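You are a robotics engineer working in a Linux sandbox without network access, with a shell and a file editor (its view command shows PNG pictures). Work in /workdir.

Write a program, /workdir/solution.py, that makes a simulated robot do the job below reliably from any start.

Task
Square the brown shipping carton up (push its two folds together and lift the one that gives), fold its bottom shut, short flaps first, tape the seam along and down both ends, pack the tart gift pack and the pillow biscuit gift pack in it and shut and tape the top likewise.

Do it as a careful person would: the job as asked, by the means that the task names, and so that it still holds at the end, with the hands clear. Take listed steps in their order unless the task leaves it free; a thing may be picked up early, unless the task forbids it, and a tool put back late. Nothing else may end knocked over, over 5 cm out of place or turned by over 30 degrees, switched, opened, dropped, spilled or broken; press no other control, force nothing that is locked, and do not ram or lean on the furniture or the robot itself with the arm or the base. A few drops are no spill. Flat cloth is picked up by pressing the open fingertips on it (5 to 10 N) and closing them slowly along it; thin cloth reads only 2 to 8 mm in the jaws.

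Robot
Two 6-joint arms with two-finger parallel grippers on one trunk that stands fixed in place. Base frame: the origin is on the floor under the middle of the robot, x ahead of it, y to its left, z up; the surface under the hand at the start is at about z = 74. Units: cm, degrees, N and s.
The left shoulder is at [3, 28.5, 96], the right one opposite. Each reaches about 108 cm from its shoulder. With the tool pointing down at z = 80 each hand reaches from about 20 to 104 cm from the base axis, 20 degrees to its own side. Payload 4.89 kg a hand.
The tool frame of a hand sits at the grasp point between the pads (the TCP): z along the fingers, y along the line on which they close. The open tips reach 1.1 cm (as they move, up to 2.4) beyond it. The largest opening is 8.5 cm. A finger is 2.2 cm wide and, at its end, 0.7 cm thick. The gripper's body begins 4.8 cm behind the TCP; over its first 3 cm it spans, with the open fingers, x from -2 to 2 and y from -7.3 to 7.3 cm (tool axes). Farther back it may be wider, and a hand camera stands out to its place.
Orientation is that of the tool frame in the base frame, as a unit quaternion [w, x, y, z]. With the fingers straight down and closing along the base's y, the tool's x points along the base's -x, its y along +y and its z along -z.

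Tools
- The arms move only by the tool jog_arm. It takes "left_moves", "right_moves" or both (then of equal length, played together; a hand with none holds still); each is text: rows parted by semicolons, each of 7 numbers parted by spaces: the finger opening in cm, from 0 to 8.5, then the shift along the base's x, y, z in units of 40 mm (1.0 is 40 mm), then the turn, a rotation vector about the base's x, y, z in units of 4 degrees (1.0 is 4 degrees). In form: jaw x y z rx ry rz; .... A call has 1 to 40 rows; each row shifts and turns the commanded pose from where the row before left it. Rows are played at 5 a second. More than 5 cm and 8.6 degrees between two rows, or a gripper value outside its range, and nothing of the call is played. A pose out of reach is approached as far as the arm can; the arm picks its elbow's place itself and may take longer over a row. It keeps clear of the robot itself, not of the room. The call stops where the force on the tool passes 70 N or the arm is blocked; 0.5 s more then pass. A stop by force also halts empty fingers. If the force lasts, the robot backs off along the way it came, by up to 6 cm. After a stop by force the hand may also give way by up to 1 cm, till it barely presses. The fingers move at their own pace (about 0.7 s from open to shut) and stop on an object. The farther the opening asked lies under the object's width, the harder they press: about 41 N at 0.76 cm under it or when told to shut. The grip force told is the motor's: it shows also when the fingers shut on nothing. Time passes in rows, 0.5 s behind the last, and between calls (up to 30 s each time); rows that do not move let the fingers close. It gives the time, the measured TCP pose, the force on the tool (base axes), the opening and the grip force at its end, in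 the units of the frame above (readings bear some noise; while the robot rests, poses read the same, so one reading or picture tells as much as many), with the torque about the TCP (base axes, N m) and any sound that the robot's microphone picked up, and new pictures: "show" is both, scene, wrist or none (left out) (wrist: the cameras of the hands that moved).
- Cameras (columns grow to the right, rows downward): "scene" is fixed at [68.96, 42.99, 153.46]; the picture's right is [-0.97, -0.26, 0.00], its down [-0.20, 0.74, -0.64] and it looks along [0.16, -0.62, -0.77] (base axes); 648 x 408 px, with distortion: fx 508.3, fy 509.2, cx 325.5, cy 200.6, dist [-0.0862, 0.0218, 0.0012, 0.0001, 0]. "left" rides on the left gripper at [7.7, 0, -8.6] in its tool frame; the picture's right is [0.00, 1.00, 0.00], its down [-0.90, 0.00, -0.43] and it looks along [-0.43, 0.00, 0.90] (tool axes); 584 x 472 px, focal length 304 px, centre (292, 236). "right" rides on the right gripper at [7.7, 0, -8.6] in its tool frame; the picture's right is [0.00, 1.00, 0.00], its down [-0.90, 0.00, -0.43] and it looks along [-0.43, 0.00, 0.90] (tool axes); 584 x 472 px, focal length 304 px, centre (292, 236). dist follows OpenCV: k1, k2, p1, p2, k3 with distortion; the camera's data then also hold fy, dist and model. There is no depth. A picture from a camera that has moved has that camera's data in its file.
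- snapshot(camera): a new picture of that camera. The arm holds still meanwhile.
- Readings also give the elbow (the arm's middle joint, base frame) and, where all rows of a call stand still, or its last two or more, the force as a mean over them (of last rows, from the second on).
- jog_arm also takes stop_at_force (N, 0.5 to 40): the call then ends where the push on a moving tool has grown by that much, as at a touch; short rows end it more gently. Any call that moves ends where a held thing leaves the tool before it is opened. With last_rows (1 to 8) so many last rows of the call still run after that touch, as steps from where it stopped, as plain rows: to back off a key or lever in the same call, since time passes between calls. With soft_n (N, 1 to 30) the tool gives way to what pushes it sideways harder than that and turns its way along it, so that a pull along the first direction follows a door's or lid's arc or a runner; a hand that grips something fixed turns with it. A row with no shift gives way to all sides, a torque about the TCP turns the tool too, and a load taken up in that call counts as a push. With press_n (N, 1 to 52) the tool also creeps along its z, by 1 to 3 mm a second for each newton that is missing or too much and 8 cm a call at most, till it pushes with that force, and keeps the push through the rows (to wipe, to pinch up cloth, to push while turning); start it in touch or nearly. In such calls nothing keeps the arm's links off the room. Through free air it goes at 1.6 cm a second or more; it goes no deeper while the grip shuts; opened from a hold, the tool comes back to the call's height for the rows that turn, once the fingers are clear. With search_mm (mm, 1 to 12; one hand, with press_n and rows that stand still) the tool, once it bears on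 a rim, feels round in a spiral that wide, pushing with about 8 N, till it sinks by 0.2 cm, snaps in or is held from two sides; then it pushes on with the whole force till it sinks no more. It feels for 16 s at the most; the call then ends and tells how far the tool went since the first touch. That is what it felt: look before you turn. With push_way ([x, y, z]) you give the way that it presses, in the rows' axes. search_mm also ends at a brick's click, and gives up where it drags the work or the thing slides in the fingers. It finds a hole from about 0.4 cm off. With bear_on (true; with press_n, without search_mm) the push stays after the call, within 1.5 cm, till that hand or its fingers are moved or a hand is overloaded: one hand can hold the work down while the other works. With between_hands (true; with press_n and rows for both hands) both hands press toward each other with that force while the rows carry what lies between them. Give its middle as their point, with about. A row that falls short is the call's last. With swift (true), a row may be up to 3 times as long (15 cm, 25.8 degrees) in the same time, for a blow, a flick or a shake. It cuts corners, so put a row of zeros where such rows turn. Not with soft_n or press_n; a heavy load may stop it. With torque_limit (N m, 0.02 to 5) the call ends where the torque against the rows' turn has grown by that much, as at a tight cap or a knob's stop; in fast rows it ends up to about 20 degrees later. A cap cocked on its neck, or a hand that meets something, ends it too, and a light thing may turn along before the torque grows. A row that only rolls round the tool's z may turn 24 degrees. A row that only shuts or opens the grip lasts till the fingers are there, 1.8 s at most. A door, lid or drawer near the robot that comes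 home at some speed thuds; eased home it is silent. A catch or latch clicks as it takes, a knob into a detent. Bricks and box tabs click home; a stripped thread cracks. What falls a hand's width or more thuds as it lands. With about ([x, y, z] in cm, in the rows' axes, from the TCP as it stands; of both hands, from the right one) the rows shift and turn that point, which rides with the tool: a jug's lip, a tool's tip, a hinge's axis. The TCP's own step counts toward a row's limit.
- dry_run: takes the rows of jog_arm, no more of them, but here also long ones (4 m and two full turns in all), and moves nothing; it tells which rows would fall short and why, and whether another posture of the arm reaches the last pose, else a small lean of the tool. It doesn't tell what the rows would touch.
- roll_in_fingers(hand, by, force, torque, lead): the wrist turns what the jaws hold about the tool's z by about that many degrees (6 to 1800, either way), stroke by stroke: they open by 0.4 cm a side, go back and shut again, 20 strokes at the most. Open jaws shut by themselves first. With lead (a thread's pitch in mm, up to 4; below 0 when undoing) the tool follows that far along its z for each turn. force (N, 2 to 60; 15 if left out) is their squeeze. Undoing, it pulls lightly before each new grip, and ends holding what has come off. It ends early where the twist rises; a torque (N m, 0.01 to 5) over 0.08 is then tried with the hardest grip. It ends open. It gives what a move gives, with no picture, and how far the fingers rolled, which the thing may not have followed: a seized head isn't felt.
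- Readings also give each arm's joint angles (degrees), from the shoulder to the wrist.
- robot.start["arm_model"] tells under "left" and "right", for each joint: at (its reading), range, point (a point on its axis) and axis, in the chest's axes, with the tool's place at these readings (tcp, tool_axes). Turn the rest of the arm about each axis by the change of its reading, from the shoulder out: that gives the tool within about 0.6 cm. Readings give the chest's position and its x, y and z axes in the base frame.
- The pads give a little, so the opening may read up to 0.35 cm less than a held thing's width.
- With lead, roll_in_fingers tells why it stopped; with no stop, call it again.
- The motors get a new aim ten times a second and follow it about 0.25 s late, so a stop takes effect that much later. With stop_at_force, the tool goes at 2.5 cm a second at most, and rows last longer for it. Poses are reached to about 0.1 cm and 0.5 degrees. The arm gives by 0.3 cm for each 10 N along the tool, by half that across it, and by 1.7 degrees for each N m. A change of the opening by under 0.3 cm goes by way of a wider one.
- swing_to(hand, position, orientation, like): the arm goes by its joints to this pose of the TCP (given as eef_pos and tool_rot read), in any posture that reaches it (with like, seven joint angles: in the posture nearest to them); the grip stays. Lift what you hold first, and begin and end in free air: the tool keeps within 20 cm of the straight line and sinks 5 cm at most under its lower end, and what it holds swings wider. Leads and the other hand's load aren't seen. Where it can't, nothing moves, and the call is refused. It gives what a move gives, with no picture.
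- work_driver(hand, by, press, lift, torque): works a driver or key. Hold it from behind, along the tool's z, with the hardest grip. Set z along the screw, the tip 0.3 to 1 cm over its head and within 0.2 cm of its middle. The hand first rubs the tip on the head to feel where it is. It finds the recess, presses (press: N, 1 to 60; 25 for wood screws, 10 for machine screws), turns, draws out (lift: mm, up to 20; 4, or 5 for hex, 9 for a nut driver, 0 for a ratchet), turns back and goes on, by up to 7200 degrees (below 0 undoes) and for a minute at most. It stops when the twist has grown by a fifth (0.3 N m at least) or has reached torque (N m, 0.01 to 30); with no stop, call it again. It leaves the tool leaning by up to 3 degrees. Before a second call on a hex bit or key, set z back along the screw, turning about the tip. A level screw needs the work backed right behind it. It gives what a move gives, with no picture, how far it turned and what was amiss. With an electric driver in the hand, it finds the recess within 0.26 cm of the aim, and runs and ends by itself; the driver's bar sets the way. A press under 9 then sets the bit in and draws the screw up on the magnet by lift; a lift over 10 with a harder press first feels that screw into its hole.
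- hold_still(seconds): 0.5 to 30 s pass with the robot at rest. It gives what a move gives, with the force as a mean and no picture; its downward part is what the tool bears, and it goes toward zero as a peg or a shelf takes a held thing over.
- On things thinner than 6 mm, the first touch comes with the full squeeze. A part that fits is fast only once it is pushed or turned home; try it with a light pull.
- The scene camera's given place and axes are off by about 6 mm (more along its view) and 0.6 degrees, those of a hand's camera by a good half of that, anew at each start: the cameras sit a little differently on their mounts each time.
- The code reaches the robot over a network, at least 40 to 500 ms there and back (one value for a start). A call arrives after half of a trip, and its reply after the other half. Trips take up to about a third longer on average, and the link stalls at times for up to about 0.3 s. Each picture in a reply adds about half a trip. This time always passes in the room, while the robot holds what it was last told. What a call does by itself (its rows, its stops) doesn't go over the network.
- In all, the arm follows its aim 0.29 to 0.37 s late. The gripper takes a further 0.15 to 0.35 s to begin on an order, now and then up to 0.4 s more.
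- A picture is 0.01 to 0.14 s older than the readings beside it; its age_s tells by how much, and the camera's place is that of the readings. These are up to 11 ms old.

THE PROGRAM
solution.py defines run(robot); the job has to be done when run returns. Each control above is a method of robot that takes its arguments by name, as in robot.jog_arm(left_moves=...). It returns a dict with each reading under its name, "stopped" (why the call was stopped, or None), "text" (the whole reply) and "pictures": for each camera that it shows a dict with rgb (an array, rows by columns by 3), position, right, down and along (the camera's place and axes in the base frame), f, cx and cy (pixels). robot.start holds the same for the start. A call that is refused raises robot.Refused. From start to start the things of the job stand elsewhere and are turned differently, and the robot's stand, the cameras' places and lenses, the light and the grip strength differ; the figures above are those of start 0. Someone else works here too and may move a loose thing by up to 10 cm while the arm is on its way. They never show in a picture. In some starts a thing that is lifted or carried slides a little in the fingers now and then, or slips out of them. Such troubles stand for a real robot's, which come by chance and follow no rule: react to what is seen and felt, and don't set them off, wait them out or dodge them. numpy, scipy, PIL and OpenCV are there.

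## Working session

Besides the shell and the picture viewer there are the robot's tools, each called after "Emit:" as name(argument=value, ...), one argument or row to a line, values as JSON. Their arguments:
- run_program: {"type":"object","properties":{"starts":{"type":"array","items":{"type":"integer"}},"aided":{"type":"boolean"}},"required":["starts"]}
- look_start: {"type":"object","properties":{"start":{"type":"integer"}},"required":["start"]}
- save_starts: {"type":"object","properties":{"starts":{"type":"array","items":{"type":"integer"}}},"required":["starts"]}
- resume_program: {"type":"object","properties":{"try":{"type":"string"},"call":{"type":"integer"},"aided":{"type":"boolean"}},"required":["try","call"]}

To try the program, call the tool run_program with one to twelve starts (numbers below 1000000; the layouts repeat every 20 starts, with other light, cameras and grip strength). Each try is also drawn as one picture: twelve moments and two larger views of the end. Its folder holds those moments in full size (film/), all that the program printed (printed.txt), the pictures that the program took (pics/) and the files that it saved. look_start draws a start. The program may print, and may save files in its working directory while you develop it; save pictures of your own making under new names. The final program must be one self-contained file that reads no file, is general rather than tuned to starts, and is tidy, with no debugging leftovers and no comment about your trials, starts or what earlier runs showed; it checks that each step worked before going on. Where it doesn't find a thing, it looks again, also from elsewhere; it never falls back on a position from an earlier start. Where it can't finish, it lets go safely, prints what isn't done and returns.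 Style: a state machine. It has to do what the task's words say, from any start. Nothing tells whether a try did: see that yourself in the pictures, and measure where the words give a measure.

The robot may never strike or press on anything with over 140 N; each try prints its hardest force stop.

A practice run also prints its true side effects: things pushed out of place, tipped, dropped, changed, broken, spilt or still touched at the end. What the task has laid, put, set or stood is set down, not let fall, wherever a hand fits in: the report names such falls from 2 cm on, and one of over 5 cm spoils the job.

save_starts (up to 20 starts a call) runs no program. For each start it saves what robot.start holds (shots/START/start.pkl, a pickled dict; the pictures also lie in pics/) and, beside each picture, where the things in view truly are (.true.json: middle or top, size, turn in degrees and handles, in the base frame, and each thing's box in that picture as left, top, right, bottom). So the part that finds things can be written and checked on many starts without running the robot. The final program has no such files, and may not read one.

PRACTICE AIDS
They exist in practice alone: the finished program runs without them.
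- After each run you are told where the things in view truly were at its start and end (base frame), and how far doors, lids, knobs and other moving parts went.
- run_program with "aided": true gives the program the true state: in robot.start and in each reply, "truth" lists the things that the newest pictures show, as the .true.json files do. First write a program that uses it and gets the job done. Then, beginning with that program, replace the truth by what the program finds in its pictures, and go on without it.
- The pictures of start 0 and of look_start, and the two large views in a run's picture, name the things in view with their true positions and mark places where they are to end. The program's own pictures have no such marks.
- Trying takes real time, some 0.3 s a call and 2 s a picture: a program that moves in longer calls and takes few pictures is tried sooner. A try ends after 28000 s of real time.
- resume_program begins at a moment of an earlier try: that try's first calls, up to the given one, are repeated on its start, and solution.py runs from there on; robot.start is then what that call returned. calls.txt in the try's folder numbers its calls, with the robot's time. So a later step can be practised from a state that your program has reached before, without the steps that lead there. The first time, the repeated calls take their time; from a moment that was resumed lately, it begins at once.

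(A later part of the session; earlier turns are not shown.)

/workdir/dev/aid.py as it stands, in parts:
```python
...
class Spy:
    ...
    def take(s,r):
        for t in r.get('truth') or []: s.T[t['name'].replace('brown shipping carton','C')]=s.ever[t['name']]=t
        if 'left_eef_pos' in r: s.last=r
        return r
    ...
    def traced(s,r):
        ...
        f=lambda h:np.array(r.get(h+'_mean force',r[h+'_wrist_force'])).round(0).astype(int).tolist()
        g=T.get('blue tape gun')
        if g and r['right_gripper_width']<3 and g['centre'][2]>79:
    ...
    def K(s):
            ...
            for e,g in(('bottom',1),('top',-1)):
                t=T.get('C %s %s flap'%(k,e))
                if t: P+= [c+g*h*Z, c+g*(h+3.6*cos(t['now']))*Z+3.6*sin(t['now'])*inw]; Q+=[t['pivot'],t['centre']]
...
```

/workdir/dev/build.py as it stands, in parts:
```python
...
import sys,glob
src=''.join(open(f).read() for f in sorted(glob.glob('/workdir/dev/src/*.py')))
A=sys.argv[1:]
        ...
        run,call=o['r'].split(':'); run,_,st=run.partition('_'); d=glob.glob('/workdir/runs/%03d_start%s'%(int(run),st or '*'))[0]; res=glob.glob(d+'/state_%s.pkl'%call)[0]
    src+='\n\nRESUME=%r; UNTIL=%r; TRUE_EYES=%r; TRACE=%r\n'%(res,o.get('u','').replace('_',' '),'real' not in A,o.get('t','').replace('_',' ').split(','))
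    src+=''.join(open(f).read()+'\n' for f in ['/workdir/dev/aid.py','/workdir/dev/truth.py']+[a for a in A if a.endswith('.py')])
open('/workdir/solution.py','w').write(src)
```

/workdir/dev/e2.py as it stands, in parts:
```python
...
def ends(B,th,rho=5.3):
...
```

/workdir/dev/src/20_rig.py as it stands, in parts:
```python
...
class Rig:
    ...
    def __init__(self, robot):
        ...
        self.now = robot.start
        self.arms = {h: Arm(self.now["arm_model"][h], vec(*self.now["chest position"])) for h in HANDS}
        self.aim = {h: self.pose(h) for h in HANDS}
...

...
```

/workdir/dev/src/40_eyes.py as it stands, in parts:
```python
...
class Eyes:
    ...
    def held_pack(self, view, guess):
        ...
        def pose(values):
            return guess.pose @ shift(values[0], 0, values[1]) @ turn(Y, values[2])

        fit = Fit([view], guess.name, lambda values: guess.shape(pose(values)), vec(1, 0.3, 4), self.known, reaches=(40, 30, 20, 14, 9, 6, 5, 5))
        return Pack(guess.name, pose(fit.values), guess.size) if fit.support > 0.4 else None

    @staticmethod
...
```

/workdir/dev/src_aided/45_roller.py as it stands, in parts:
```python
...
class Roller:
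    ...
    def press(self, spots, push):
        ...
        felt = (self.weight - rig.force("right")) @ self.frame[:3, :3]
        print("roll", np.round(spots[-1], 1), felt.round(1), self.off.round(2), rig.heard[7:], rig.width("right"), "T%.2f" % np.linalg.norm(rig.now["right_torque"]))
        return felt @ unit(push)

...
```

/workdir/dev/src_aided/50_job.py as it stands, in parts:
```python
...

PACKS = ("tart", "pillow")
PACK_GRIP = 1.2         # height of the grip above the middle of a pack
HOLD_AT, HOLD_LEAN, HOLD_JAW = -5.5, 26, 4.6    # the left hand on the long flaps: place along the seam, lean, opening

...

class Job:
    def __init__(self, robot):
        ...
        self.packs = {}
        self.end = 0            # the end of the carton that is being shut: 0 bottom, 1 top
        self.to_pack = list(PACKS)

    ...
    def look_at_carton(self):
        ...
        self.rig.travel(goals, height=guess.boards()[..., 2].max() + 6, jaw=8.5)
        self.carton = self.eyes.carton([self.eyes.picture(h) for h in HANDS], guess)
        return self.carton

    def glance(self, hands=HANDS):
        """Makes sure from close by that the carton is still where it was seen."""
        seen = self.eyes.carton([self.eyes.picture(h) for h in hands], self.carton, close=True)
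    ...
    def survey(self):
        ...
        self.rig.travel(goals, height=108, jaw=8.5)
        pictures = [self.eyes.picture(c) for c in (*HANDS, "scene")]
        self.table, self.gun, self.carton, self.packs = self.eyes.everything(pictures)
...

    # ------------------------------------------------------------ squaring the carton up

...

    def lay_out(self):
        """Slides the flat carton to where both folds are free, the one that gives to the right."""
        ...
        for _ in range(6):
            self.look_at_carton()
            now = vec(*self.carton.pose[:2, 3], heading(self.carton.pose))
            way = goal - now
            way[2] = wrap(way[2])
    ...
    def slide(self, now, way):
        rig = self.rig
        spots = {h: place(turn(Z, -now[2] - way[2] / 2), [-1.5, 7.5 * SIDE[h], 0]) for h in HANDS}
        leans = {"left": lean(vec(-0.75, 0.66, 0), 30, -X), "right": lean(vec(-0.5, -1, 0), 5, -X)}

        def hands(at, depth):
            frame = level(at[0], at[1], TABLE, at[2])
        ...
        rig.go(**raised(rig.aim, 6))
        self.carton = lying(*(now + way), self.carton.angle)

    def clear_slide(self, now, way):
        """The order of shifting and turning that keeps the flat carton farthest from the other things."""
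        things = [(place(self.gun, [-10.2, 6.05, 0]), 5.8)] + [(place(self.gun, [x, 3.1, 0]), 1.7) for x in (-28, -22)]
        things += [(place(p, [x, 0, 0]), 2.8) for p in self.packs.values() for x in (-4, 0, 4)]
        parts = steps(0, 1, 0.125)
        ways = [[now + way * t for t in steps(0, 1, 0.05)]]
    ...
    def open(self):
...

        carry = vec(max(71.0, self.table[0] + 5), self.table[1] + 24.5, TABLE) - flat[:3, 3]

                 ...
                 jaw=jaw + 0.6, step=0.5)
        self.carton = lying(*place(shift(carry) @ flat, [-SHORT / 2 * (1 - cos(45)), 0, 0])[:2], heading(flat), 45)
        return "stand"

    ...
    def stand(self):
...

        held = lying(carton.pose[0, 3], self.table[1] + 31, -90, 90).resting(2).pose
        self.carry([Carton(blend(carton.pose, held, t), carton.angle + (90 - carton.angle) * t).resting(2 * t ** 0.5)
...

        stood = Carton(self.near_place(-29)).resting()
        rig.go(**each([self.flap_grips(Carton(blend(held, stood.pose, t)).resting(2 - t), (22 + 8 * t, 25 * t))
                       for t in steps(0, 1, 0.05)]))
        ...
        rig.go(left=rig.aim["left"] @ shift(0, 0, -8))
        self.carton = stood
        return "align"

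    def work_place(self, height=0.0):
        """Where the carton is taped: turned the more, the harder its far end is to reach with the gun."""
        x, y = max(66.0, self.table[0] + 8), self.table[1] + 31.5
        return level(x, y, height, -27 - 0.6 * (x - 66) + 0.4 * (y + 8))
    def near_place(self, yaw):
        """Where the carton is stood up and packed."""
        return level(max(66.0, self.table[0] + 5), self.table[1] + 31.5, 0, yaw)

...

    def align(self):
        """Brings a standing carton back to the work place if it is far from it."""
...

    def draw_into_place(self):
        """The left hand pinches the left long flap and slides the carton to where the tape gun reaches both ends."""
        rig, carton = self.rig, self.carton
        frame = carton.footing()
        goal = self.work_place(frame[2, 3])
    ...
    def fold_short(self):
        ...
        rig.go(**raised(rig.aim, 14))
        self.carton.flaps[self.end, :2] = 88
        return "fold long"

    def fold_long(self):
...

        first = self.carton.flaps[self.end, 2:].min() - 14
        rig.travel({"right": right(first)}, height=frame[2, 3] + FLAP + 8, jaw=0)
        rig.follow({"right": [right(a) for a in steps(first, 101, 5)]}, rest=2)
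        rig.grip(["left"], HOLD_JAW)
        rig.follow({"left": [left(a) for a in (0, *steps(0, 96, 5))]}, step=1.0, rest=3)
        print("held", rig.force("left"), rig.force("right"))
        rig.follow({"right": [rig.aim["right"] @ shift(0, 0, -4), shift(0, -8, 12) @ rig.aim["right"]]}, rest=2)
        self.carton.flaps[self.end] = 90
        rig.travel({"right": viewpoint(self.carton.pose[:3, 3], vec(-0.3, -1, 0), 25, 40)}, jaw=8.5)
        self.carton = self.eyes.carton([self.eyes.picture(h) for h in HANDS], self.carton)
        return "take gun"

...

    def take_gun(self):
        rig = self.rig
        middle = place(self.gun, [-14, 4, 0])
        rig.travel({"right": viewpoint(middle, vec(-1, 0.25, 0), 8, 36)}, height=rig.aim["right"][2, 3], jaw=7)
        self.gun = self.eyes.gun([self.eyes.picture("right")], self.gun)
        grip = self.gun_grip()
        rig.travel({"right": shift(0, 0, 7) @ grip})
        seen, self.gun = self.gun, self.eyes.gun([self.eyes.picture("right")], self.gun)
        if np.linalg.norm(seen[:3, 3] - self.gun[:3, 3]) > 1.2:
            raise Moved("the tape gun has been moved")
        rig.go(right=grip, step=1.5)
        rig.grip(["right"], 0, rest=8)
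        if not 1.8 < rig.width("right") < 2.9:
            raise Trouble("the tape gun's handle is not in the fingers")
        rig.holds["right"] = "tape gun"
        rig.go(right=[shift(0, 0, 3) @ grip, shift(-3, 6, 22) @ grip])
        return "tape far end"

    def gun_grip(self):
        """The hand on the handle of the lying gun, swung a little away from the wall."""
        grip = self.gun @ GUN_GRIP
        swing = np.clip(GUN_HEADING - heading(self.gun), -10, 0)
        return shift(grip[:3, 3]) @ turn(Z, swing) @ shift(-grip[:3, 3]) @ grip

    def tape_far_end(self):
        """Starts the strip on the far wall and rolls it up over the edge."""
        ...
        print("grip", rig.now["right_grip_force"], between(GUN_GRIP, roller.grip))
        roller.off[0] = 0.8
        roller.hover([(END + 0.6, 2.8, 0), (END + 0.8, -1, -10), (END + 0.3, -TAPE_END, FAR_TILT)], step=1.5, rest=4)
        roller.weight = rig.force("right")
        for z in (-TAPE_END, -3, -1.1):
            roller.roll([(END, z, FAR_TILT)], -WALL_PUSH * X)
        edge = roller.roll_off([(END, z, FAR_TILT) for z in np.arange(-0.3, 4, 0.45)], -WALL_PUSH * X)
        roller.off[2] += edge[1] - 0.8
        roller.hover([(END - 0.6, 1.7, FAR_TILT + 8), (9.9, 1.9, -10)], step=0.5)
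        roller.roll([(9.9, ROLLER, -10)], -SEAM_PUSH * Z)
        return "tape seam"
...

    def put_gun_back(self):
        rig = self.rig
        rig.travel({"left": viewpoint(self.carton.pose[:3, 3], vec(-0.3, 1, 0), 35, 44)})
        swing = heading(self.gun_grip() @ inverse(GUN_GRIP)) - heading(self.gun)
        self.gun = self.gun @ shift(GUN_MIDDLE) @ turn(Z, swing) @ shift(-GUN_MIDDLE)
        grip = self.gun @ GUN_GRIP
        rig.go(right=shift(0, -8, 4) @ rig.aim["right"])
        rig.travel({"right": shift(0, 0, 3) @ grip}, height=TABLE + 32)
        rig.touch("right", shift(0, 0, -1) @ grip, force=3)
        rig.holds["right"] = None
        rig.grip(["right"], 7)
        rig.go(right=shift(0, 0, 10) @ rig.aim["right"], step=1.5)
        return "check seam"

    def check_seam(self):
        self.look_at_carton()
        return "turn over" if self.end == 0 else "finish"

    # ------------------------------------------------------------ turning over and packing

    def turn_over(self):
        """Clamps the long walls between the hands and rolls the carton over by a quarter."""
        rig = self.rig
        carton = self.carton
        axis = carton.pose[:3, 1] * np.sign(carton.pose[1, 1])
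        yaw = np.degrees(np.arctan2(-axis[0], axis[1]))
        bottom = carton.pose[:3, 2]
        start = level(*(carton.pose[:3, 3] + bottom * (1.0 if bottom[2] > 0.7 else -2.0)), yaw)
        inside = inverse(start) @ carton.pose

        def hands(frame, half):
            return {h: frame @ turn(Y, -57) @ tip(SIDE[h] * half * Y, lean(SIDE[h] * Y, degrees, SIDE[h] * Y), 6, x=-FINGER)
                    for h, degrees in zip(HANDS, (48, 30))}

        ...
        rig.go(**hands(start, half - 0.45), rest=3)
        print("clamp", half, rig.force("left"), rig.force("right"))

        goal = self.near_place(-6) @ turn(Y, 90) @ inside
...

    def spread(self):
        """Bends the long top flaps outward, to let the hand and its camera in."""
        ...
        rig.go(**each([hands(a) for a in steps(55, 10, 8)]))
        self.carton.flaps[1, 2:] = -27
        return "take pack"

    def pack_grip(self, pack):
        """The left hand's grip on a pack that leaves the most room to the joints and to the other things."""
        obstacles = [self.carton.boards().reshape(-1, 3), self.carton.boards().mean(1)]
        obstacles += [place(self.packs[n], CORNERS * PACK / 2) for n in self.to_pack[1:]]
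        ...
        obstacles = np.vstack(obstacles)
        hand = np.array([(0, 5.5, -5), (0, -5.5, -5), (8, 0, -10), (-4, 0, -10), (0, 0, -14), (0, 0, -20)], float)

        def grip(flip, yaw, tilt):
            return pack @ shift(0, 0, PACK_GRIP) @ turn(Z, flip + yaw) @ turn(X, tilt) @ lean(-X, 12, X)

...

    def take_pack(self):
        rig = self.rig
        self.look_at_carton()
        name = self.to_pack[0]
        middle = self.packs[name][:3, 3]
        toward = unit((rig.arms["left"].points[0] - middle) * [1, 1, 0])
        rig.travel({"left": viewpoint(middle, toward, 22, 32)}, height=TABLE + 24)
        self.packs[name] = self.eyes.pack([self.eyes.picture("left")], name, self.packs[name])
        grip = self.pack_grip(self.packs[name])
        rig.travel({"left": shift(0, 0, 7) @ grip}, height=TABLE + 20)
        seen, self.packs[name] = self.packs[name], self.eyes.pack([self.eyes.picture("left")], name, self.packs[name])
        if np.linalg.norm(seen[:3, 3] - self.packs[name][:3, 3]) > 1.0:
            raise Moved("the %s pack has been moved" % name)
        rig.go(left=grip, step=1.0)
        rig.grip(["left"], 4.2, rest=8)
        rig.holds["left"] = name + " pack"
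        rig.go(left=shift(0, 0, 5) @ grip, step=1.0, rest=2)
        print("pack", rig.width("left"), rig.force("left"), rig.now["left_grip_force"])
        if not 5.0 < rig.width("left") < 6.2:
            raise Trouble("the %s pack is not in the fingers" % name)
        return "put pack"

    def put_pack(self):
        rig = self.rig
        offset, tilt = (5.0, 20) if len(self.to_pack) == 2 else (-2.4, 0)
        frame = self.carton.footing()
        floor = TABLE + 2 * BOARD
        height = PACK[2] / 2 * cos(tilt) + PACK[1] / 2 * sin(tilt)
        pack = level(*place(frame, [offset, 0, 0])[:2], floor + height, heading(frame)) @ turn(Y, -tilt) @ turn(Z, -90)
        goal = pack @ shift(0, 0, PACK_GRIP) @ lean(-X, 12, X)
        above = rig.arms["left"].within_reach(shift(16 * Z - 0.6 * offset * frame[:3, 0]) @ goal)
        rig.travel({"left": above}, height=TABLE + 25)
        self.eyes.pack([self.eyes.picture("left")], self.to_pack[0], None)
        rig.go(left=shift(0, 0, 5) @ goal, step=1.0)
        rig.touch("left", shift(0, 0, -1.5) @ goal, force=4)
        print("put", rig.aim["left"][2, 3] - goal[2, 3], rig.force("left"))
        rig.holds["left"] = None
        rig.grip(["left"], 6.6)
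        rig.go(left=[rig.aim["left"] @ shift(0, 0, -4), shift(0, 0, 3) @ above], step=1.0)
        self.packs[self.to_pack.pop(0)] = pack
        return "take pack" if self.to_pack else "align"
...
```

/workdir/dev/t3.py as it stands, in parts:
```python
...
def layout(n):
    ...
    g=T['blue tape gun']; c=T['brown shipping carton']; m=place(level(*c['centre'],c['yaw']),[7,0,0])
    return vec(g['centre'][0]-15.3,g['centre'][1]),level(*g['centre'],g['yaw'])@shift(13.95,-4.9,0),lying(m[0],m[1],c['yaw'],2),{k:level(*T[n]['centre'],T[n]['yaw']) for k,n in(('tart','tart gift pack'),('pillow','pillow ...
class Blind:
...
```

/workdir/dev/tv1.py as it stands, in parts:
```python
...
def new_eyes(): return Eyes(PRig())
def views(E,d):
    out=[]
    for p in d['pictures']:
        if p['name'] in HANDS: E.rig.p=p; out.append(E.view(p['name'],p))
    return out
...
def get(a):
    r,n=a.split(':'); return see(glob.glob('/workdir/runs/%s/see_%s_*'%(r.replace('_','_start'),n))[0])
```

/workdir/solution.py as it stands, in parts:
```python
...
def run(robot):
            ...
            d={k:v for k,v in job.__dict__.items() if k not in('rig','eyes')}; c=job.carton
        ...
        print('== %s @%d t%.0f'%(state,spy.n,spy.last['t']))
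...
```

View /workdir/v/m.png

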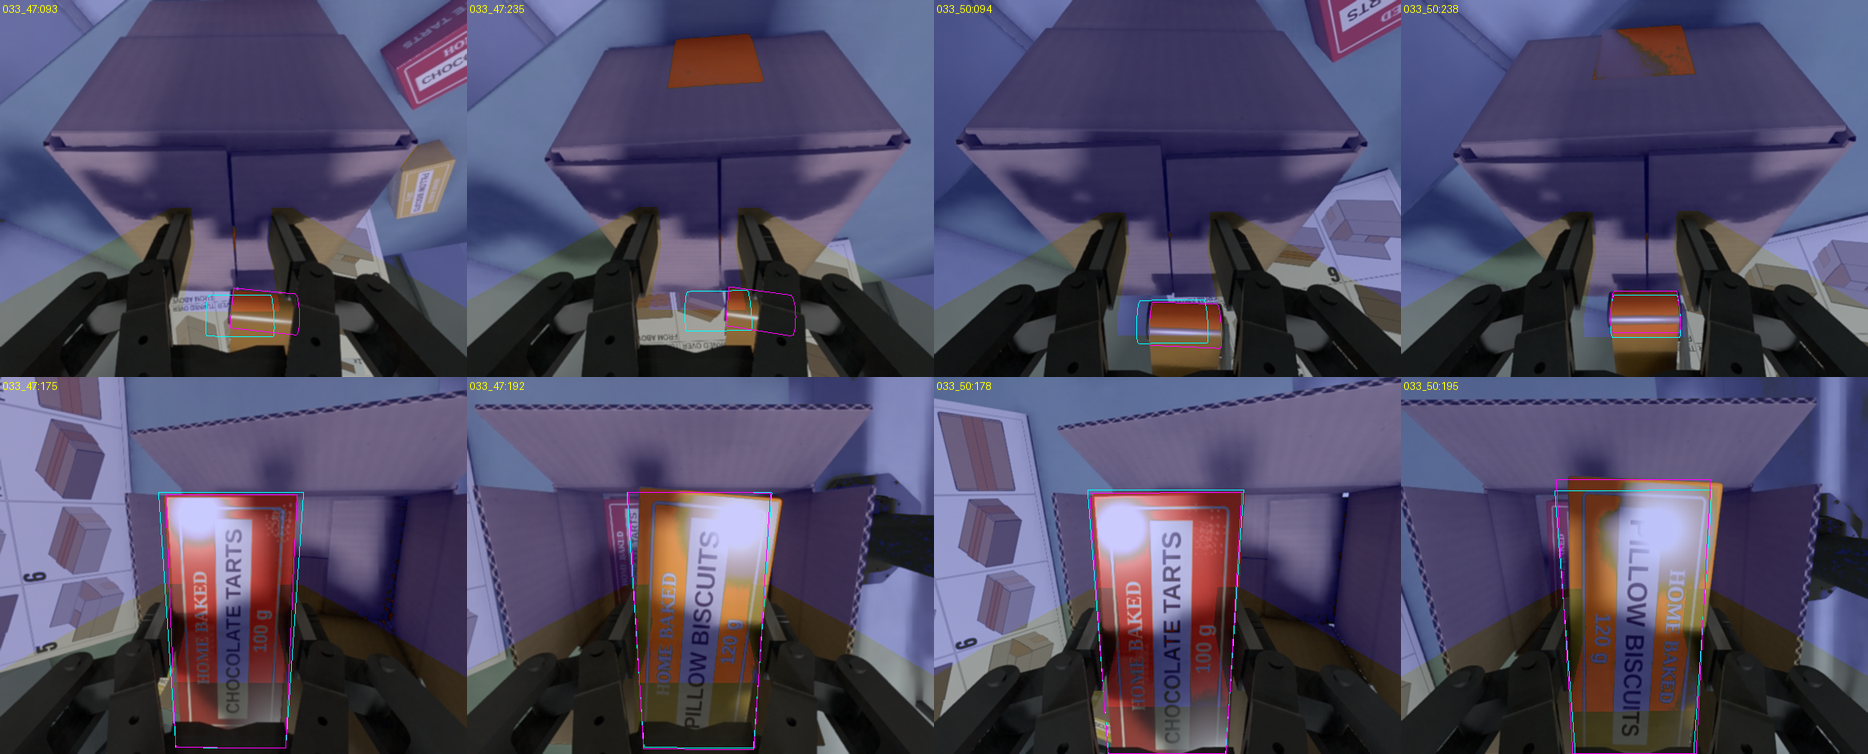

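```bash
cd /workdir/dev; python3 - <<'E'
s=open('src/40_eyes.py').read()
s=s.replace('''shift(values[0], 0, values[1]) @ turn(Y, values[2])

        fit = Fit([view], guess.name, lambda values: guess.shape(pose(values)), vec(1, 0.3, 4), self.known, reaches=(40, 30, 20, 14, 9, 6, 5, 5))
        return Pack(guess.name, pose(fit.values), guess.size) if fit.support > 0.4 else None
''','''shift(values[0], 0, values[1]) @ turn(Y, values[2]) @ turn(Z, values[3])

        fit = Fit([view], guess.name, lambda values: guess.shape(pose(values)), vec(1, 0.3, 3, 3), self.known,
                  reaches=(50, 40, 30, 20, 14, 9, 6, 5, 5))
        return Pack(guess.name, pose(fit.values), guess.size) if fit.support > 0.35 else None
''')
open('src/40_eyes.py','w').write(s)

s=open('src/50_job.py').read()
def rep(a,b,n=1):
    global s
    assert s.count(a)>=1,a
    assert n==0 or s.count(a)==n,(a,s.count(a))
    s=s.replace(a,b)
def sect(a,b,new):
    global s
    i=s.index(a); j=s.index(b,i) if b else len(s)
    s=s[:i]+new+s[j:]

sect('PACKS = ','HOLD_AT','PACKS = ("tart", "pillow")\nPACK_GRIP = 0.7         # depth of the grip under the top of a pack\n')
sect('class Job:','    # ------------------------------------------------------------ squaring','''OVERVIEWS = (
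    {"left": viewpoint((76, -2, TABLE), vec(-0.3, 1, 0), 20, 55), "right": viewpoint((76, -36, TABLE), -X, 15, 55)},
    {"left": viewpoint((70, 6, TABLE), vec(-1, 0.3, 0), 10, 58), "right": viewpoint((68, -34, TABLE), vec(-1, -0.5, 0), 8, 58)},
    {"left": viewpoint((88, -8, TABLE), vec(-1, 0.7, 0), 28, 55), "right": viewpoint((88, -30, TABLE), -X, 28, 55)},
)


class Job:
    """The state machine: each state is a method that does one step and names the next state."""

    def __init__(self, robot):
        self.rig = Rig(robot)
        self.eyes = Eyes(self.rig)
        self.table = None       # the table's near right corner
        self.leaflet = np.zeros((0, 3))     # points on the leaflet that stands on the table
        self.gun = None
        self.gun_home = None
        self.roller = None
        self.carton = None
        self.packs = {}         # those that are still to be packed
        self.end = 0            # the end of the carton that is being shut: 0 bottom, 1 top
        self.done = set()

    # ------------------------------------------------------------ looking

    def seek(self, name, sights, find, height=0.0, jaw=8.5):
        """Looks for a thing from the given viewpoints, then for a wider stretch of the table from others."""
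        for count, goals in enumerate((sights, *OVERVIEWS)):
            self.rig.travel({hand: goals[hand] for hand in sights}, height=height, jaw=jaw)
            found = find(self.eyes.look(sights), 36 if count else 12)
            if found is not None:
                return found
        raise Trouble("the %s was not found" % name)

    def survey(self):
        """Finds the table and the things on it."""
        eyes = self.eyes
        table = leaflet = gun = carton = None
        packs = dict.fromkeys(PACKS)
        for goals in OVERVIEWS:
            self.rig.travel(goals, height=108, jaw=8.5)
            views = eyes.look()
            table = eyes.table(views) if table is None else table
            if table is None:
                continue
            middle = table @ shift(26, 41, 0)
            leaflet = eyes.leaflet(views, table) if leaflet is None else leaflet
            gun = eyes.gun(views, middle @ shift(GUN_HEIGHT * Z - GUN_MIDDLE), 36) if gun is None else gun
            carton = carton or eyes.carton(views, lying(*middle[:2, 3], -90, 2), 0, 28)
            packs = {n: packs[n] or eyes.pack(views, Pack(n, middle @ shift(0, 0, PACK[2] / 2)), 40) for n in PACKS}
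            if gun is not None and carton and all(packs.values()):
                self.table, self.gun, self.carton, self.packs = table[:2, 3], gun, carton, packs
                if leaflet is not None:
                    self.leaflet = place(leaflet, LEAFLET_POINTS)
                return "look"
        raise Trouble("not all the things of the job were found")

    def look(self):
        """Sees what shape the carton has by now, and picks the step that follows from it."""
        self.find_carton()
        carton = self.carton
        bottom_up, flaps = carton.pose[2, 2], carton.flaps[self.end]
        if self.end == 0 and carton.angle < 15:
            return "open" if np.all(np.abs(self.way_to_lay()) < [1.5, 0.9, 3]) else "lay out"
        if self.end == 0 and bottom_up < 0.7:
            return "stand"
        self.done.add("squaring the carton up")
        if self.end == 1 and bottom_up > -0.7:
            return "turn over"
        if self.end == 1 and self.packs:
            return "take pack" if flaps[2:].max() < -12 else "spread"
        if flaps[:2].min() > 50 or flaps[2:].min() > 30:
            return "fold long"
        return "fold short" if self.at_work_place(4.5, 36) else "align"

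    def find_carton(self):
        guess = self.carton
        tall = guess.angle > 15
        sights = {"left": viewpoint(guess.pose[:3, 3], vec(-0.3, 1, 0), 35 if tall else 25, 44),
                  "right": viewpoint(guess.pose[:3, 3], vec(-1, -0.9, 0), 30 if tall else 20, 44)}
        self.carton = self.seek("carton", sights, lambda views, reach: self.eyes.carton(views, guess, self.end, reach),
                                height=guess.boards()[..., 2].max() + 6)

    def see_carton(self, guess):
        """Finds the carton from where the hands are."""
        self.carton = guess
        seen = self.eyes.carton(self.eyes.look(), guess, self.end, 4)
        if seen is None:
            raise Moved("the carton is not where it should be")
        self.carton = seen

    def glance(self, hands=HANDS):
        """Makes sure from close by that the carton is still where it was seen."""
        seen, fit = self.eyes.fit_carton(self.eyes.look(hands), self.carton)
        d, w = between(self.carton.pose, seen.pose)
        if fit.support < 0.45 or np.linalg.norm(d[:2]) > 1.2 or np.linalg.norm(w) > 6:
            raise Moved("the carton is no longer where it was seen")

''')
sect('    def lay_out(self):','        spots = {h: place(turn','''    def way_to_lay(self):
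        """The shift and turn to where both folds of the flat carton are free, the one that gives to the right."""
        return vec(*(self.table + [6.4, 44.3] - self.carton.pose[:2, 3]), wrap(-90 - heading(self.carton.pose)))

    def lay_out(self):
        """Slides the flat carton toward its place under the fingertips."""
        rig = self.rig
        now, way = vec(*self.carton.pose[:2, 3], heading(self.carton.pose)), self.way_to_lay()
        way[2] = np.clip(way[2], -48, 48)
''')
rep('''        self.carton = lying(*(now + way), self.carton.angle)
''','''        self.carton = lying(*(now + way), self.carton.angle)
        return "look"
''')
rep('''        things += [(place(p, [x, 0, 0]), 2.8) for p in self.packs.values() for x in (-4, 0, 4)]
''','''        things += [(place(pack.pose, [x, 0, 0]), 2.8) for pack in self.packs.values() for x in (-4, 0, 4)]
        things += [(point, 2.0) for point in self.leaflet if point[2] < TABLE + 1]
''')
rep('vec(max(71.0, self.table[0] + 5), self.table[1] + 24.5, TABLE)','vec(max(71.0, self.table[0] + 6.4), self.table[1] + 44.3, TABLE)')
rep('''heading(flat), 45)
        return "stand"''','''heading(flat), 45)
        return "look"''')
rep('''        rig = self.rig
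        carton = self.look_at_carton()
        if carton.angle < 15:
            raise Trouble("the carton is still flat")
''','''        rig, carton = self.rig, self.carton
''')
rep('self.table[1] + 31, -90','self.table[1] + 50.8, -90')
rep('''        self.carton = stood
        return "align"''','''        return "look"''')
rep('''        stood = Carton(self.near_place(-29)).resting()
''','''        stood = self.carton = Carton(self.near_place(-29)).resting()
''')
rep('max(66.0, self.table[0] + 8), self.table[1] + 31.5','max(66.0, self.table[0] + 9.4), self.table[1] + 51.3')
rep('max(66.0, self.table[0] + 5), self.table[1] + 31.5','max(66.0, self.table[0] + 6.4), self.table[1] + 51.3')
sect('    def align(self):','    def draw_into_place','''    def at_work_place(self, distance, degrees):
        d, w = between(self.carton.footing(), self.work_place(self.carton.pose[2, 3]))
        return np.linalg.norm(d) < distance and abs(w[2]) < degrees

    def align(self):
        """Brings a standing carton to the work place."""
        self.draw_into_place()
        self.rig.grip(["left"], 4)
        self.rig.go(left=self.rig.aim["left"] @ shift(0, 0, -7), jaw=4.6)
        return "look"

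''')
rep('''            self.carton = self.eyes.carton([self.eyes.picture(h) for h in HANDS], guess)
            d, w = between(self.carton.footing(), goal)
            if np.linalg.norm(d) < 1.2 and abs(w[2]) < 2.5:
                return
''','''            self.see_carton(guess)
            if self.at_work_place(1.2, 2.5):
                return
            d, w = between(self.carton.footing(), goal)
''')
rep('''        self.carton.flaps[self.end, :2] = 88
        return "fold long"''','''        self.carton.flaps[self.end, :2] = 85
        return "look"''')
rep('''        self.look_at_carton()
        self.draw_into_place()
''','''        pinched = self.carton.flaps[self.end, 2:].max() < 30 or not self.at_work_place(2.5, 6)
        if pinched:
            self.draw_into_place()
''')
rep('''        first = self.carton.flaps[self.end, 2:].min() - 14
''','''        first = min(self.carton.flaps[self.end, 2:].min(), 50) - 14
''')
sect('''        rig.grip(["left"], HOLD_JAW)
        rig.follow({"left"''','''        rig.follow({"right": [rig.aim["right"] @ shift(0, 0, -4)''','''        if pinched:
            first = 0
            rig.grip(["left"], HOLD_JAW)
        else:
            rig.travel({"left": left(first)}, height=frame[2, 3] + FLAP + 8, jaw=HOLD_JAW)
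        rig.follow({"left": [left(a) for a in (first, *steps(first, 96, 5))]}, step=1.0, rest=3)
''')
rep('''        self.carton = self.eyes.carton([self.eyes.picture(h) for h in HANDS], self.carton)
        return "take gun"''','''        self.see_carton(self.carton)
        if self.carton.flaps[self.end, 2:].min() < 68:
            raise Trouble("a long flap is not down")
        return "take gun"''')
sect('    def take_gun(self):','    def gun_grip','''    def take_gun(self):
        rig = self.rig
        sight = viewpoint(place(self.gun, GUN_MIDDLE), vec(-1, 0.25, 0), 8, 36)
        self.gun = self.seek("tape gun", {"right": sight}, lambda views, reach: self.eyes.gun(views, self.gun, reach),
                             height=rig.aim["right"][2, 3], jaw=7)
        grip = self.gun_grip()
        rig.travel({"right": shift(0, 0, 7) @ grip})
        seen = self.eyes.gun(self.eyes.look(["right"]), self.gun, 0)
        if seen is None or np.linalg.norm((seen - self.gun) @ GUN_GRIP[:, 3]) > 1.2:
            raise Moved("the tape gun is no longer where it was seen")
        rig.go(right=grip, step=0.5, stop_at_force=10)
        rig.grip(["right"], 0, rest=8)
        if not 1.8 < rig.width("right") < 2.9:
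            raise Trouble("the tape gun's handle is not in the fingers")
        if self.gun_home is None:
            swing = heading(grip @ inverse(GUN_GRIP)) - heading(self.gun)
            self.gun_home = self.gun @ shift(GUN_MIDDLE) @ turn(Z, swing) @ shift(-GUN_MIDDLE)
        rig.holds["right"] = "tape gun"
        self.roller = Roller(rig, self.carton)
        rig.go(right=[shift(0, 0, 3) @ grip, shift(-3, 6, 22) @ grip])
        return "aim roller"

''')
sect('    def tape_far_end(self):','        roller.off[0] = 0.8','''    def aim_roller(self):
        """Holds the roller over the seam, where the left camera sees how the gun sits in the fingers."""
        rig, roller = self.rig, self.roller
        rig.travel({"right": roller.hand(5, 6, 0)}, height=rig.aim["right"][2, 3])
        for _ in range(3):
            rig.go(right=roller.hand(4, 3.2, 0), rest=4)
            guess = rig.pose("right") @ inverse(roller.grip)
            seen = self.eyes.held_gun(*self.eyes.look(["left"]), guess)
            if seen is None:
                break
            roller.grip = inverse(seen) @ rig.pose("right")
            if np.linalg.norm((seen - guess)[:3, 3]) < 0.8:
                return "tape far end"
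        raise Trouble("the roller was not found over the seam")

    def tape_far_end(self):
        """Starts the strip on the far wall and rolls it up over the edge."""
        rig, roller = self.rig, self.roller
''')
rep('''        roller.weight = rig.force("right")
        for z in (-TAPE_END, -3, -1.1):
            roller.roll([(END, z, FAR_TILT)], -WALL_PUSH * X)
''','''        roller.weight = rig.force("right")
        rig.heard = ""
        for z in (-TAPE_END, -3, -1.1):
            roller.roll([(END, z, FAR_TILT)], -WALL_PUSH * X)
        if "rip" not in rig.heard:
            raise Trouble("no tape was heard to come off the roll")
''')
sect('    def put_gun_back(self):','    # ------------------------------------------------------------ turning over','''    def put_gun_back(self):
        rig = self.rig
        rig.travel({"left": viewpoint(self.carton.pose[:3, 3], vec(-0.3, 1, 0), 35, 44)})
        self.gun = self.gun_home
        grip = self.gun @ self.roller.grip
        rig.go(right=shift(0, -8, 4) @ rig.aim["right"])
        rig.travel({"right": shift(0, 0, 5) @ grip}, height=TABLE + 32)
        if not rig.touch("right", shift(0, 0, -2) @ grip, force=3):
            raise Trouble("the table was not felt under the tape gun")
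        rig.holds["right"] = None
        rig.grip(["right"], 7)
        rig.go(right=shift(0, 0, 10) @ rig.aim["right"], step=1.5)
        return "check seam"

    def check_seam(self):
        """Looks whether the tape lies along the whole seam and down both ends."""
        self.find_carton()
        if abs(self.carton.pose[2, 2]) < 0.7 or self.carton.flaps[self.end, 2:].min() < 68:
            raise Trouble("the flaps did not stay shut")
        frame = self.carton.footing() @ shift(0, 0, 3)
        self.rig.travel({"left": viewpoint(place(frame, [-6, 0, 0]), frame[:3, :3] @ vec(-1, 0.45, 0), 30, 30),
                         "right": viewpoint(place(frame, [6, 0, 0]), frame[:3, :3] @ vec(1, -1.1, 0), 25, 32)},
                        height=frame[2, 3] + 12)
        bare = [name for name, shown in self.eyes.tape_shown(self.eyes.look(), self.carton).items() if shown < 0.04]
        if bare:
            raise Trouble("no tape shows on the " + " and the ".join(bare))
        self.done.add(SHUTTING[self.end])
        if self.end == 1:
            return "finish"
        self.end = 1
        return "look"

''')
rep('''        print("clamp", half, rig.force("left"), rig.force("right"))
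''','',2)
sect('''        self.look_at_carton()
        if self.carton.pose[2, 2] > -0.7:''','    def spread','''        return "look"

''')
rep('''        self.carton.flaps[1, 2:] = -27
        return "take pack"''','''        self.carton.flaps[1, 2:] = -27
        return "look"''')
sect('''        obstacles = [self.carton.boards().reshape''','        hand = np.array','''        shapes = [self.carton.boards()] + [other.shape() for other in self.packs.values() if other is not pack]
        obstacles = np.vstack([edge_points(np.concatenate(shapes))[:, :, ::4].reshape(-1, 3), self.leaflet])
''')
rep('return pack @ shift(0, 0, PACK_GRIP) @ turn','return pack.pose @ shift(0, 0, pack.size[2] / 2 - PACK_GRIP) @ turn')
sect('    def take_pack(self):',None,'''    def take_pack(self):
        rig = self.rig
        name, guess = next(iter(self.packs.items()))
        toward = unit((rig.arms["left"].points[0] - guess.pose[:3, 3]) * [1, 1, 0])
        pack = self.packs[name] = self.seek(name + " pack", {"left": viewpoint(guess.pose[:3, 3], toward, 22, 32)},
                                            lambda views, reach: self.eyes.pack(views, guess, reach), height=TABLE + 24)
        grip = self.pack_grip(pack)
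        rig.travel({"left": shift(0, 0, 7) @ grip}, height=TABLE + 20)
        seen = self.eyes.pack(self.eyes.look(["left"]), pack, 0)
        if seen is None or np.linalg.norm((seen.pose - pack.pose)[:3, 3]) > 0.8:
            self.packs[name] = seen or pack
            raise Moved("the %s pack is no longer where it was seen" % name)
        rig.go(left=grip, step=0.5, stop_at_force=8)
        rig.grip(["left"], pack.size[1] - 1.4, rest=8)
        if abs(rig.width("left") - pack.size[1]) > 0.7:
            raise Trouble("the %s pack is not in the fingers" % name)
        rig.holds["left"] = name + " pack"
        self.held = Pack(name, inverse(rig.pose("left")) @ pack.pose, pack.size)
        rig.go(left=shift(0, 0, 5) @ grip, step=1.0, rest=2)
        return "put pack"

    def put_pack(self):
        """Sets the held pack crosswise on the carton's floor: the first at the far end, the second beside it."""
        rig, held = self.rig, self.held
        offset, tilt = (5.0, 20) if len(self.packs) == len(PACKS) else (-2.4, 0)
        usual = inverse(shift(0, 0, held.size[2] / 2 - PACK_GRIP) @ lean(-X, 12, X))

        def laid():
            frame = self.carton.footing()
            height = TABLE + 2 * BOARD + held.size[2] / 2 * cos(tilt) + held.size[1] / 2 * sin(tilt)
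            return level(*place(frame, [offset, 0, 0])[:2], height, heading(frame)) @ turn(Y, -tilt) @ turn(Z, -90)

        above = rig.arms["left"].within_reach(shift(16 * Z - 0.6 * offset * self.carton.footing()[:3, 0]) @ laid() @ inverse(usual))
        rig.travel({"left": above}, height=TABLE + 25)
        self.see_carton(self.carton)
        guess = Pack(held.name, rig.pose("left") @ usual, held.size)
        seen = self.eyes.held_pack(*self.eyes.look(["left"]), guess) or guess
        goal = laid() @ inverse(seen.pose) @ rig.pose("left")
        rig.touch("left", [shift(0, 0, 11) @ goal, shift(0, 0, -1.5) @ goal], force=4, step=0.4)
        if rig.aim["left"][2, 3] > goal[2, 3] + 2.0:
            raise Trouble("the %s pack met something above the carton's floor" % held.name)
        rig.holds["left"] = None
        rig.grip(["left"], held.size[1] + 1.0)
        rig.go(left=[rig.aim["left"] @ shift(0, 0, -4), shift(0, 0, 3) @ above], step=1.0)
        return "check pack"

    def check_pack(self):
        """Looks into the carton for the pack that was carried last."""
        frame = self.carton.footing()
        self.rig.travel({"left": viewpoint(place(frame, [2, 0, 0]), -X, 0, 34)}, height=TABLE + 26)
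        if self.eyes.in_carton(self.eyes.look(["left"]), self.held.name, self.carton) < 4:
            raise Trouble("the %s pack does not show in the carton" % self.held.name)
        del self.packs[self.held.name]
        self.done.add("packing the %s pack" % self.held.name)
        return "look"

    # ------------------------------------------------------------ after a step has failed

    def recover(self):
        """Draws the hands back; what they carry is put in its place first."""
        rig = self.rig
        if rig.holds["left"]:
            rig.move(left=shift(0, 0, max(0, TABLE + 24 - rig.aim["left"][2, 3])) @ rig.aim["left"], step=1.0)
            return "put pack"
        self.draw_back([hand for hand in HANDS if not rig.holds[hand]])
        if rig.holds["right"]:
            rig.move(right=shift(0, 0, 10) @ rig.aim["right"], step=1.0)
            return "put gun back"
        return "look" if self.carton else "survey"

    def draw_back(self, hands):
        rig = self.rig
        for hand in hands:
            rig.grip([hand], min(8.5, max(4.0, rig.width(hand) + 0.8)))
        for hand in hands:
            if rig.aim[hand][2, 3] < TABLE + 26:
                back = rig.aim[hand] @ shift(0, 0, -6)
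                rig.move(**{hand: [back, shift(0, 0, 4) @ back]}, step=1.0)

    def give_up(self):
        """Sets down whatever the hands still carry and takes them clear."""
        rig = self.rig
        for hand in HANDS:
            if rig.holds[hand]:
                home = self.gun_home @ self.roller.grip if hand == "right" else self.packs[self.held.name].pose @ inverse(self.held.pose)
                rig.holds[hand] = None
                rig.move(**{hand: rig.way(hand, shift(0, 0, 5) @ home, TABLE + 30)})
                rig.touch(hand, shift(0, 0, TABLE - rig.aim[hand][2, 3]) @ rig.aim[hand])
                rig.grip([hand], 7)
        self.draw_back(HANDS)
        return "finish"

    def finish(self):
        missing = [step for step in STEPS if step not in self.done]
        print("Not done: " + ", ".join(missing) if missing else "The carton is packed and taped shut.")


def run(robot):
    job = Job(robot)
    visits = collections.Counter()
    state = "survey"
    while state:
        visits[state, job.end] += 1
        if visits[state, job.end] > MOST_VISITS.get(state, 7):
            state = "finish" if visits["give up", job.end] > 1 else "give up"
            continue
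        try:
            state = getattr(job, state.replace(" ", "_"))()
        except Trouble as trouble:
            print("%s: %s" % (state, trouble))
            state = state if state == "give up" else "recover"
''')
rep('''PACK_GRIP = 0.7''','''SHUTTING = ("shutting and taping the bottom", "shutting and taping the top")
STEPS = ("squaring the carton up", SHUTTING[0], *("packing the %s pack" % name for name in PACKS), SHUTTING[1])
MOST_VISITS = {"survey": 2, "look": 40, "recover": 12, "take gun": 5, "give up": 2}
PACK_GRIP = 0.7''')
rep('''        self.end = 0            #''','''        self.held = None        # the pack that was taken last, in the left hand's frame
        self.end = 0            #''')
open('src/50_job.py','w').write(s)
E
grep -n "look_at_carton\|eyes.picture\|print(" src/50_job.py
```

```text
669:        print("Not done: " + ", ".join(missing) if missing else "The carton is packed and taped shut.")
684:            print("%s: %s" % (state, trouble))
```

```bash
cd /workdir/dev; python3 - <<'E'
s=open('src/50_job.py').read()
a='''        frame = self.carton.footing()
        self.rig.travel({"left": viewpoint(place(frame, [2, 0, 0]), -X, 0, 34)}, height=TABLE + 26)
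        if self.eyes.in_carton(self.eyes.look(["left"]), self.held.name, self.carton) < 4:
            raise Trouble("the %s pack does not show in the carton" % self.held.name)
        del self.packs[self.held.name]
        self.done.add("packing the %s pack" % self.held.name)
'''
b='''        name, self.held = self.held.name, None
        self.rig.travel({"left": viewpoint(place(self.carton.footing(), [2, 0, 0]), -X, 0, 34)}, height=TABLE + 26)
        if self.eyes.in_carton(self.eyes.look(["left"]), name, self.carton) < 4:
            raise Trouble("the %s pack does not show in the carton" % name)
        del self.packs[name]
        self.done.add("packing the %s pack" % name)
'''
assert a in s; s=s.replace(a,b)
a='''        return "look" if self.carton else "survey"
'''
s=s.replace(a,'''        return "check pack" if self.held else "look" if self.carton else "survey"
''')
s=s.replace("# the pack that was taken last, in the left hand's frame","# the pack on its way into the carton, in the left hand's frame")
open('src/50_job.py','w').write(s)
E
cat > truth.py <<'E'
import builtins, io, time
NAMES={'tart':'tart gift pack','pillow':'pillow biscuit gift pack'}
class _P(pickle.Pickler):
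    def persistent_id(s,o):
        if type(o).__name__ in('Carton','Pack','Roller'): return (type(o).__name__,{k:v for k,v in o.__dict__.items() if k!='rig'})
class _U(pickle.Unpickler):
    def persistent_load(s,p): o=object.__new__(globals()[p[0]]); o.__dict__.update(p[1]); return o
def dump(o,f): _P(open(f,'wb')).dump(o)
def undump(f): return _U(open(f,'rb')).load()
def fmt(o):
    if isinstance(o,Carton): return 'K%s y%.0f z%.2f a%.0f %s'%(o.pose[:3,3].round(1),heading(o.pose),o.pose[2,2],o.angle,o.flaps.round().astype(int).tolist())
    if isinstance(o,Pack): return o.name+fmt(o.pose)+' w%.1f'%o.size[1]
    if isinstance(o,np.ndarray) and o.shape==(4,4): return '%s y%.1f'%(o[:3,3].round(1),heading(o))
    if isinstance(o,dict): return str({k:round(float(v),2) for k,v in o.items()})
    return str(o)
_run=run
def run(robot):
    spy=Spy(robot); log=open('log.txt','w'); D=dict(pics=[],state='',fit=None,trouble=0)
    def say(*a):
        builtins.print(*a,file=log,flush=True); l=' '.join(map(str,a))
        if not l.startswith(('roll','#','==','.')): builtins.print(l[:260])
    globals()['print']=say
    if RESUME:
        R=undump(RESUME); spy.start=dict(spy.start); spy.start['arm_model']=R['model']; spy.start['chest position']=R['chest']; spy.n=R['n']
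        if 'left_eef_pos' not in spy.start: spy.start.update(R['now']); spy.last=spy.start
    def elook(s,hands=HANDS):
        D['pics']=[]; spy.T={}; V=[]
        for h in hands:
            r=spy.snapshot(camera=h); p=dict(r['pictures'][h],truth=r.get('truth'),name=h,tools={h:s.rig.pose(h) for h in HANDS},jaws={h:s.rig.width(h) for h in HANDS})
            V.append(s.view(h,p)); D['pics'].append(p)
        dump(dict(pictures=D['pics'],state=D['state'],mounts=s.mounts,casts=s.casts,known=s.known),'see_%03d.pkl'%spy.n); D['calls']=[]
        return V
    Eyes.look=elook
    fi=Fit.__init__
    def finit(s,*a,**k): fi(s,*a,**k); D['fit']=s; D['fits'].append(s.support)
    Fit.__init__=finit; D['depth']=0; D['fits']=[]
    def hook(name):
        f=getattr(Eyes,name); static=isinstance(Eyes.__dict__[name],staticmethod)
        def g(s,*a):
            if not D['depth']: D['fits']=[]
            D['depth']+=1; t0=time.process_time()
            try: r=f(*a) if static else f(s,*a)
            finally: D['depth']-=1
            if D['depth']: return r
            D['calls'].append((name,a[1:],r[0] if name=='fit_carton' else r)); dump(D['calls'],'ask_%03d.pkl'%spy.n)
            o=r[0] if name=='fit_carton' else r; e=''; bad=o is None
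            if isinstance(o,Carton) and spy.K() is not None:
                d,w=between(spy.K(),o.pose); e='err %s %.1f a%.0f'%(d.round(1),np.linalg.norm(w),o.angle-spy.ang)
                fl=[o.flaps[i,j]-spy.T[k]['now'] for i,en in enumerate(('bottom','top')) for j,wn in enumerate(('left','right','front','back')) for k in ['C %s %s flap'%(wn,en)] if k in spy.T]
                e+=' f%.0f'%max(fl+[0],key=abs); bad=np.linalg.norm(d)>.8 or np.linalg.norm(w)>3 or max(map(abs,fl+[0]))>25
            elif isinstance(o,Pack) and NAMES[o.name] in spy.T:
                d=o.pose[:3,3]-spy.T[NAMES[o.name]]['centre']; e='err %s'%d.round(1); bad=np.linalg.norm(d)>.7
            elif 'gun' in name and o is not None and 'blue tape gun' in spy.T:
                d=place(o,GUN_MIDDLE)-spy.T['blue tape gun']['centre']; e='err %s'%d.round(1); bad=np.linalg.norm(d)>.8
            say('%s%d %s'%('?' if bad else '#',spy.n,name),fmt(o),'sup',np.round(D['fits'],2)[:6],e,'%.0fs'%(time.process_time()-t0))
            return r
        setattr(Eyes,name,g)
    for n in 'table leaflet gun pack carton fit_carton held_gun held_pack in_carton tape_shown'.split(): hook(n)
    rp=Roller.press
    def press(s,spots,push):
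        n=len(s.rig.heard); r=rp(s,spots,push); rig=s.rig
        say('roll',np.round(spots[-1],1),((s.weight-rig.force('right'))@s.frame[:3,:3]).round(1),s.off.round(2),rig.heard[n:].replace('heard:',''),rig.width('right'),'T%.2f'%np.linalg.norm(rig.now['right_torque'])); return r
    Roller.press=press
    def state(name):
        f=getattr(Job,name)
        def g(s):
            if RESUME and not R.get('used'):
                R['used']=1; s.__dict__.update(R['job']); s.rig.__dict__.update(R['rig']); s.eyes.__dict__.update(R['eyes'])
                if s.roller: s.roller.rig=s.rig
                return R['state']
            st=D['state']=name.replace('_',' '); spy.trace=st in TRACE and st
            if st==UNTIL: return None
            pick=lambda o,ks:{k:getattr(o,k) for k in ks.split()}
            dump(dict(state=st,n=spy.n,model=spy.start['arm_model'],chest=spy.start['chest position'],now={k:v for k,v in s.rig.now.items() if k not in('pictures','truth')},
                job={k:v for k,v in s.__dict__.items() if k not in('rig','eyes')},rig=pick(s.rig,'aim jaw holds'),eyes=pick(s.eyes,'casts mounts known')),'state_%d.pkl'%spy.n)
            say('== %s @%d t%.0f'%(st,spy.n,spy.last['t']))
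            try: return f(s)
            except Trouble:
                builtins.print('@%d'%spy.n,end=' '); spy.feel(); D['trouble']+=1
                save(spy.snapshot(camera='scene')['pictures']['scene'],'trouble%d'%spy.n)
                if D['trouble']>MAXT: import traceback; say(traceback.format_exc()[-150:]); return None
                raise
        setattr(Job,name,g)
    for n in 'survey look lay_out open stand align fold_short fold_long take_gun aim_roller tape_far_end tape_seam tape_near_end put_gun_back check_seam turn_over spread take_pack put_pack check_pack recover give_up finish'.split()+MORE_STATES: 
        if hasattr(Job,n): state(n)
    _run(spy)
MORE_STATES=[]
E
sed -i "s/TRUE_EYES=%r; /MAXT=%r; /; s/'real' not in A/int(o.get('m',6))/" build.py; cat build.py
cat > data.py <<'E'
"""offline vision data: see files with true poses"""
import glob,pickle,sys,json,numpy as np
sys.path.insert(0,'/workdir/dev')
SRC=''.join(open(f).read() for f in sorted(glob.glob('/workdir/dev/src/*.py')))
exec(SRC); exec(open('/workdir/dev/aid.py').read()); exec(open('/workdir/dev/truth.py').read())
class S0(Spy):
    def __init__(s): s.T={}; s.ever={}
def truth(d):
    s=S0()
    for p in d['pictures']: s.take(p)
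    K=s.K(); c=None
    if K is not None:
        F=np.array(d['guess'][2]).copy() if d.get('kind') in('carton','glance') else np.zeros((2,4)); known=np.zeros((2,4),bool)
        for e,en in enumerate(('bottom','top')):
            for i,w in enumerate(('left','right','front','back')):
                t=s.T.get('C %s %s flap'%(w,en))
                if t: F[e,i]=t['now']; known[e,i]=True
        c=Carton(K,s.ang,F); c.known=known
    d['true']=c; d['T']=s.T
    g=s.T.get('blue tape gun'); d['truegun']=g and level(*g['centre'],g['yaw'])@shift(13.95,-4.9,0)
    d['truepacks']={k:level(*s.T[n]['centre'],s.T[n]['yaw']) for k,n in NAMES.items() if n in s.T}
    return d
def see(f):
    d=truth(undump(f)); d['file']=f; d['id']=f.split('/')[-2].replace('_start','_')+':'+f.split('/')[-1][4:7]
    a=f.replace('see_','ask_'); d['asks']=undump(a) if glob.glob(a) else []
    return d
def files(kind='*',runs='03[23]'): return sorted(glob.glob('/workdir/runs/%s_start*/see_*_%s.pkl'%(runs,kind)))
def sees(runs): return sorted(glob.glob('/workdir/runs/%s/see_???.pkl'%(runs.replace('_','_start') if '_' in runs else runs+'_*')))
def layout(n):
    T={}
    for c in('scene','left','right'):
        for t in json.load(open(f'/workdir/shots/{n%20}/pics/000_{c}.true.json'))['things']: T[t['name']]=t
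    g=T['blue tape gun']; c=T['brown shipping carton']; m=place(level(*c['centre'],c['yaw']),[7,0,0])
    return vec(g['centre'][0]-15.3,g['centre'][1]),level(*g['centre'],g['yaw'])@shift(13.95,-4.9,0),lying(m[0],m[1],c['yaw'],2),{k:level(*T[n]['centre'],T[n]['yaw']) for k,n in NAMES.items()}
def start_of(f): return int(f.split('/')[-2].split('start')[1])
E
python3 - <<'E'
s=open('/workdir/dev/tv1.py').read()
s=s.replace("see_%s_*'","see_%s*'").replace("def views(E,d):\n    out=[]\n","def views(E,d):\n    out=[]\n    if 'mounts' in d: E.mounts,E.casts,E.known=d['mounts'].copy(),dict(d['casts']),d['known'].copy()\n")
open('/workdir/dev/tv1.py','w').write(s)
E
cat > tv5.py <<'E'
from tv1 import *
from multiprocessing import Pool
def one(run):
    E=new_eyes(); out=[]; end=0; T=0
    for f in sorted(glob.glob(run+'/see_*.pkl')):
        d=see(f); k=d['kind']; t=d['true']
        if k=='carton' and t:
            V=views(E,d); t0=time.time(); c=E.carton(V,Carton(*d['guess']),end,12); T+=time.time()-t0
            if c is None: out.append('%s %s NONE'%(d['id'],d['state']))
            else:
                e=err(c,t); fl=e[5:][np.abs(e[5:]).argmax()]
                if np.abs(e[:2]).max()>.45 or abs(e[3])>1.5 or abs(fl)>15: out.append('%s %s err %s %s true %s'%(d['id'],d['state'],e[:5].round(1),c.flaps[end].round(),t.flaps[end].round()))
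            if d['state']=='check seam': end=1
    return '\n'.join(out+['%s %.0fs'%(run[-11:],T)])
if __name__=='__main__':
    runs=[r for r in sorted(glob.glob('/workdir/runs/%s_*'%sys.argv[1])) if len(glob.glob(r+'/see_*'))>5]
    for o in Pool(2).imap(one,runs): print(o,flush=True)
E
export OMP_NUM_THREADS=1; python3 tv5.py '03[23]'
```

```text
"""build.py: final; build.py dev [r=RUN:CALL] [u=STATE] [real] [extra.py]"""
import sys,glob
src=''.join(open(f).read() for f in sorted(glob.glob('/workdir/dev/src/*.py')))
A=sys.argv[1:]
if A:
    o=dict(a.split('=') for a in A if '=' in a); res=None
    if 'r' in o:
        run,call=o['r'].split(':'); run,_,st=run.partition('_'); d=glob.glob('/workdir/runs/%03d_start%s'%(int(run),st or '*'))[0]; res=glob.glob(d+'/state_%s.pkl'%call)[0]
    src+='\n\nRESUME=%r; UNTIL=%r; MAXT=%r; TRACE=%r\n'%(res,o.get('u','').replace('_',' '),int(o.get('m',6)),o.get('t','').replace('_',' ').split(','))
    src+=''.join(open(f).read()+'\n' for f in ['/workdir/dev/aid.py','/workdir/dev/truth.py']+[a for a in A if a.endswith('.py')])
open('/workdir/solution.py','w').write(src)
032_start12 20s
032_22:007 lay out err [ 0.3 -0.5  0.  -0.2 -0. ] [ 0. -0.  0.  0.] true [0. 0. 0. 0.]
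032_start22 20s
032_25:008 lay out err [ 0.  -0.5 -0.   0.1 -0. ] [0. 0. 0. 0.] true [0. 0. 0. 0.]
032_25:251 fold long err [ 0.  -0.   0.   0.5 -0. ] [90. 92. 85. 74.] true [90. 90. 88. 89.]
032_start25 19s
033_start43 19s
033_start47 17s
033_start50 17s
```

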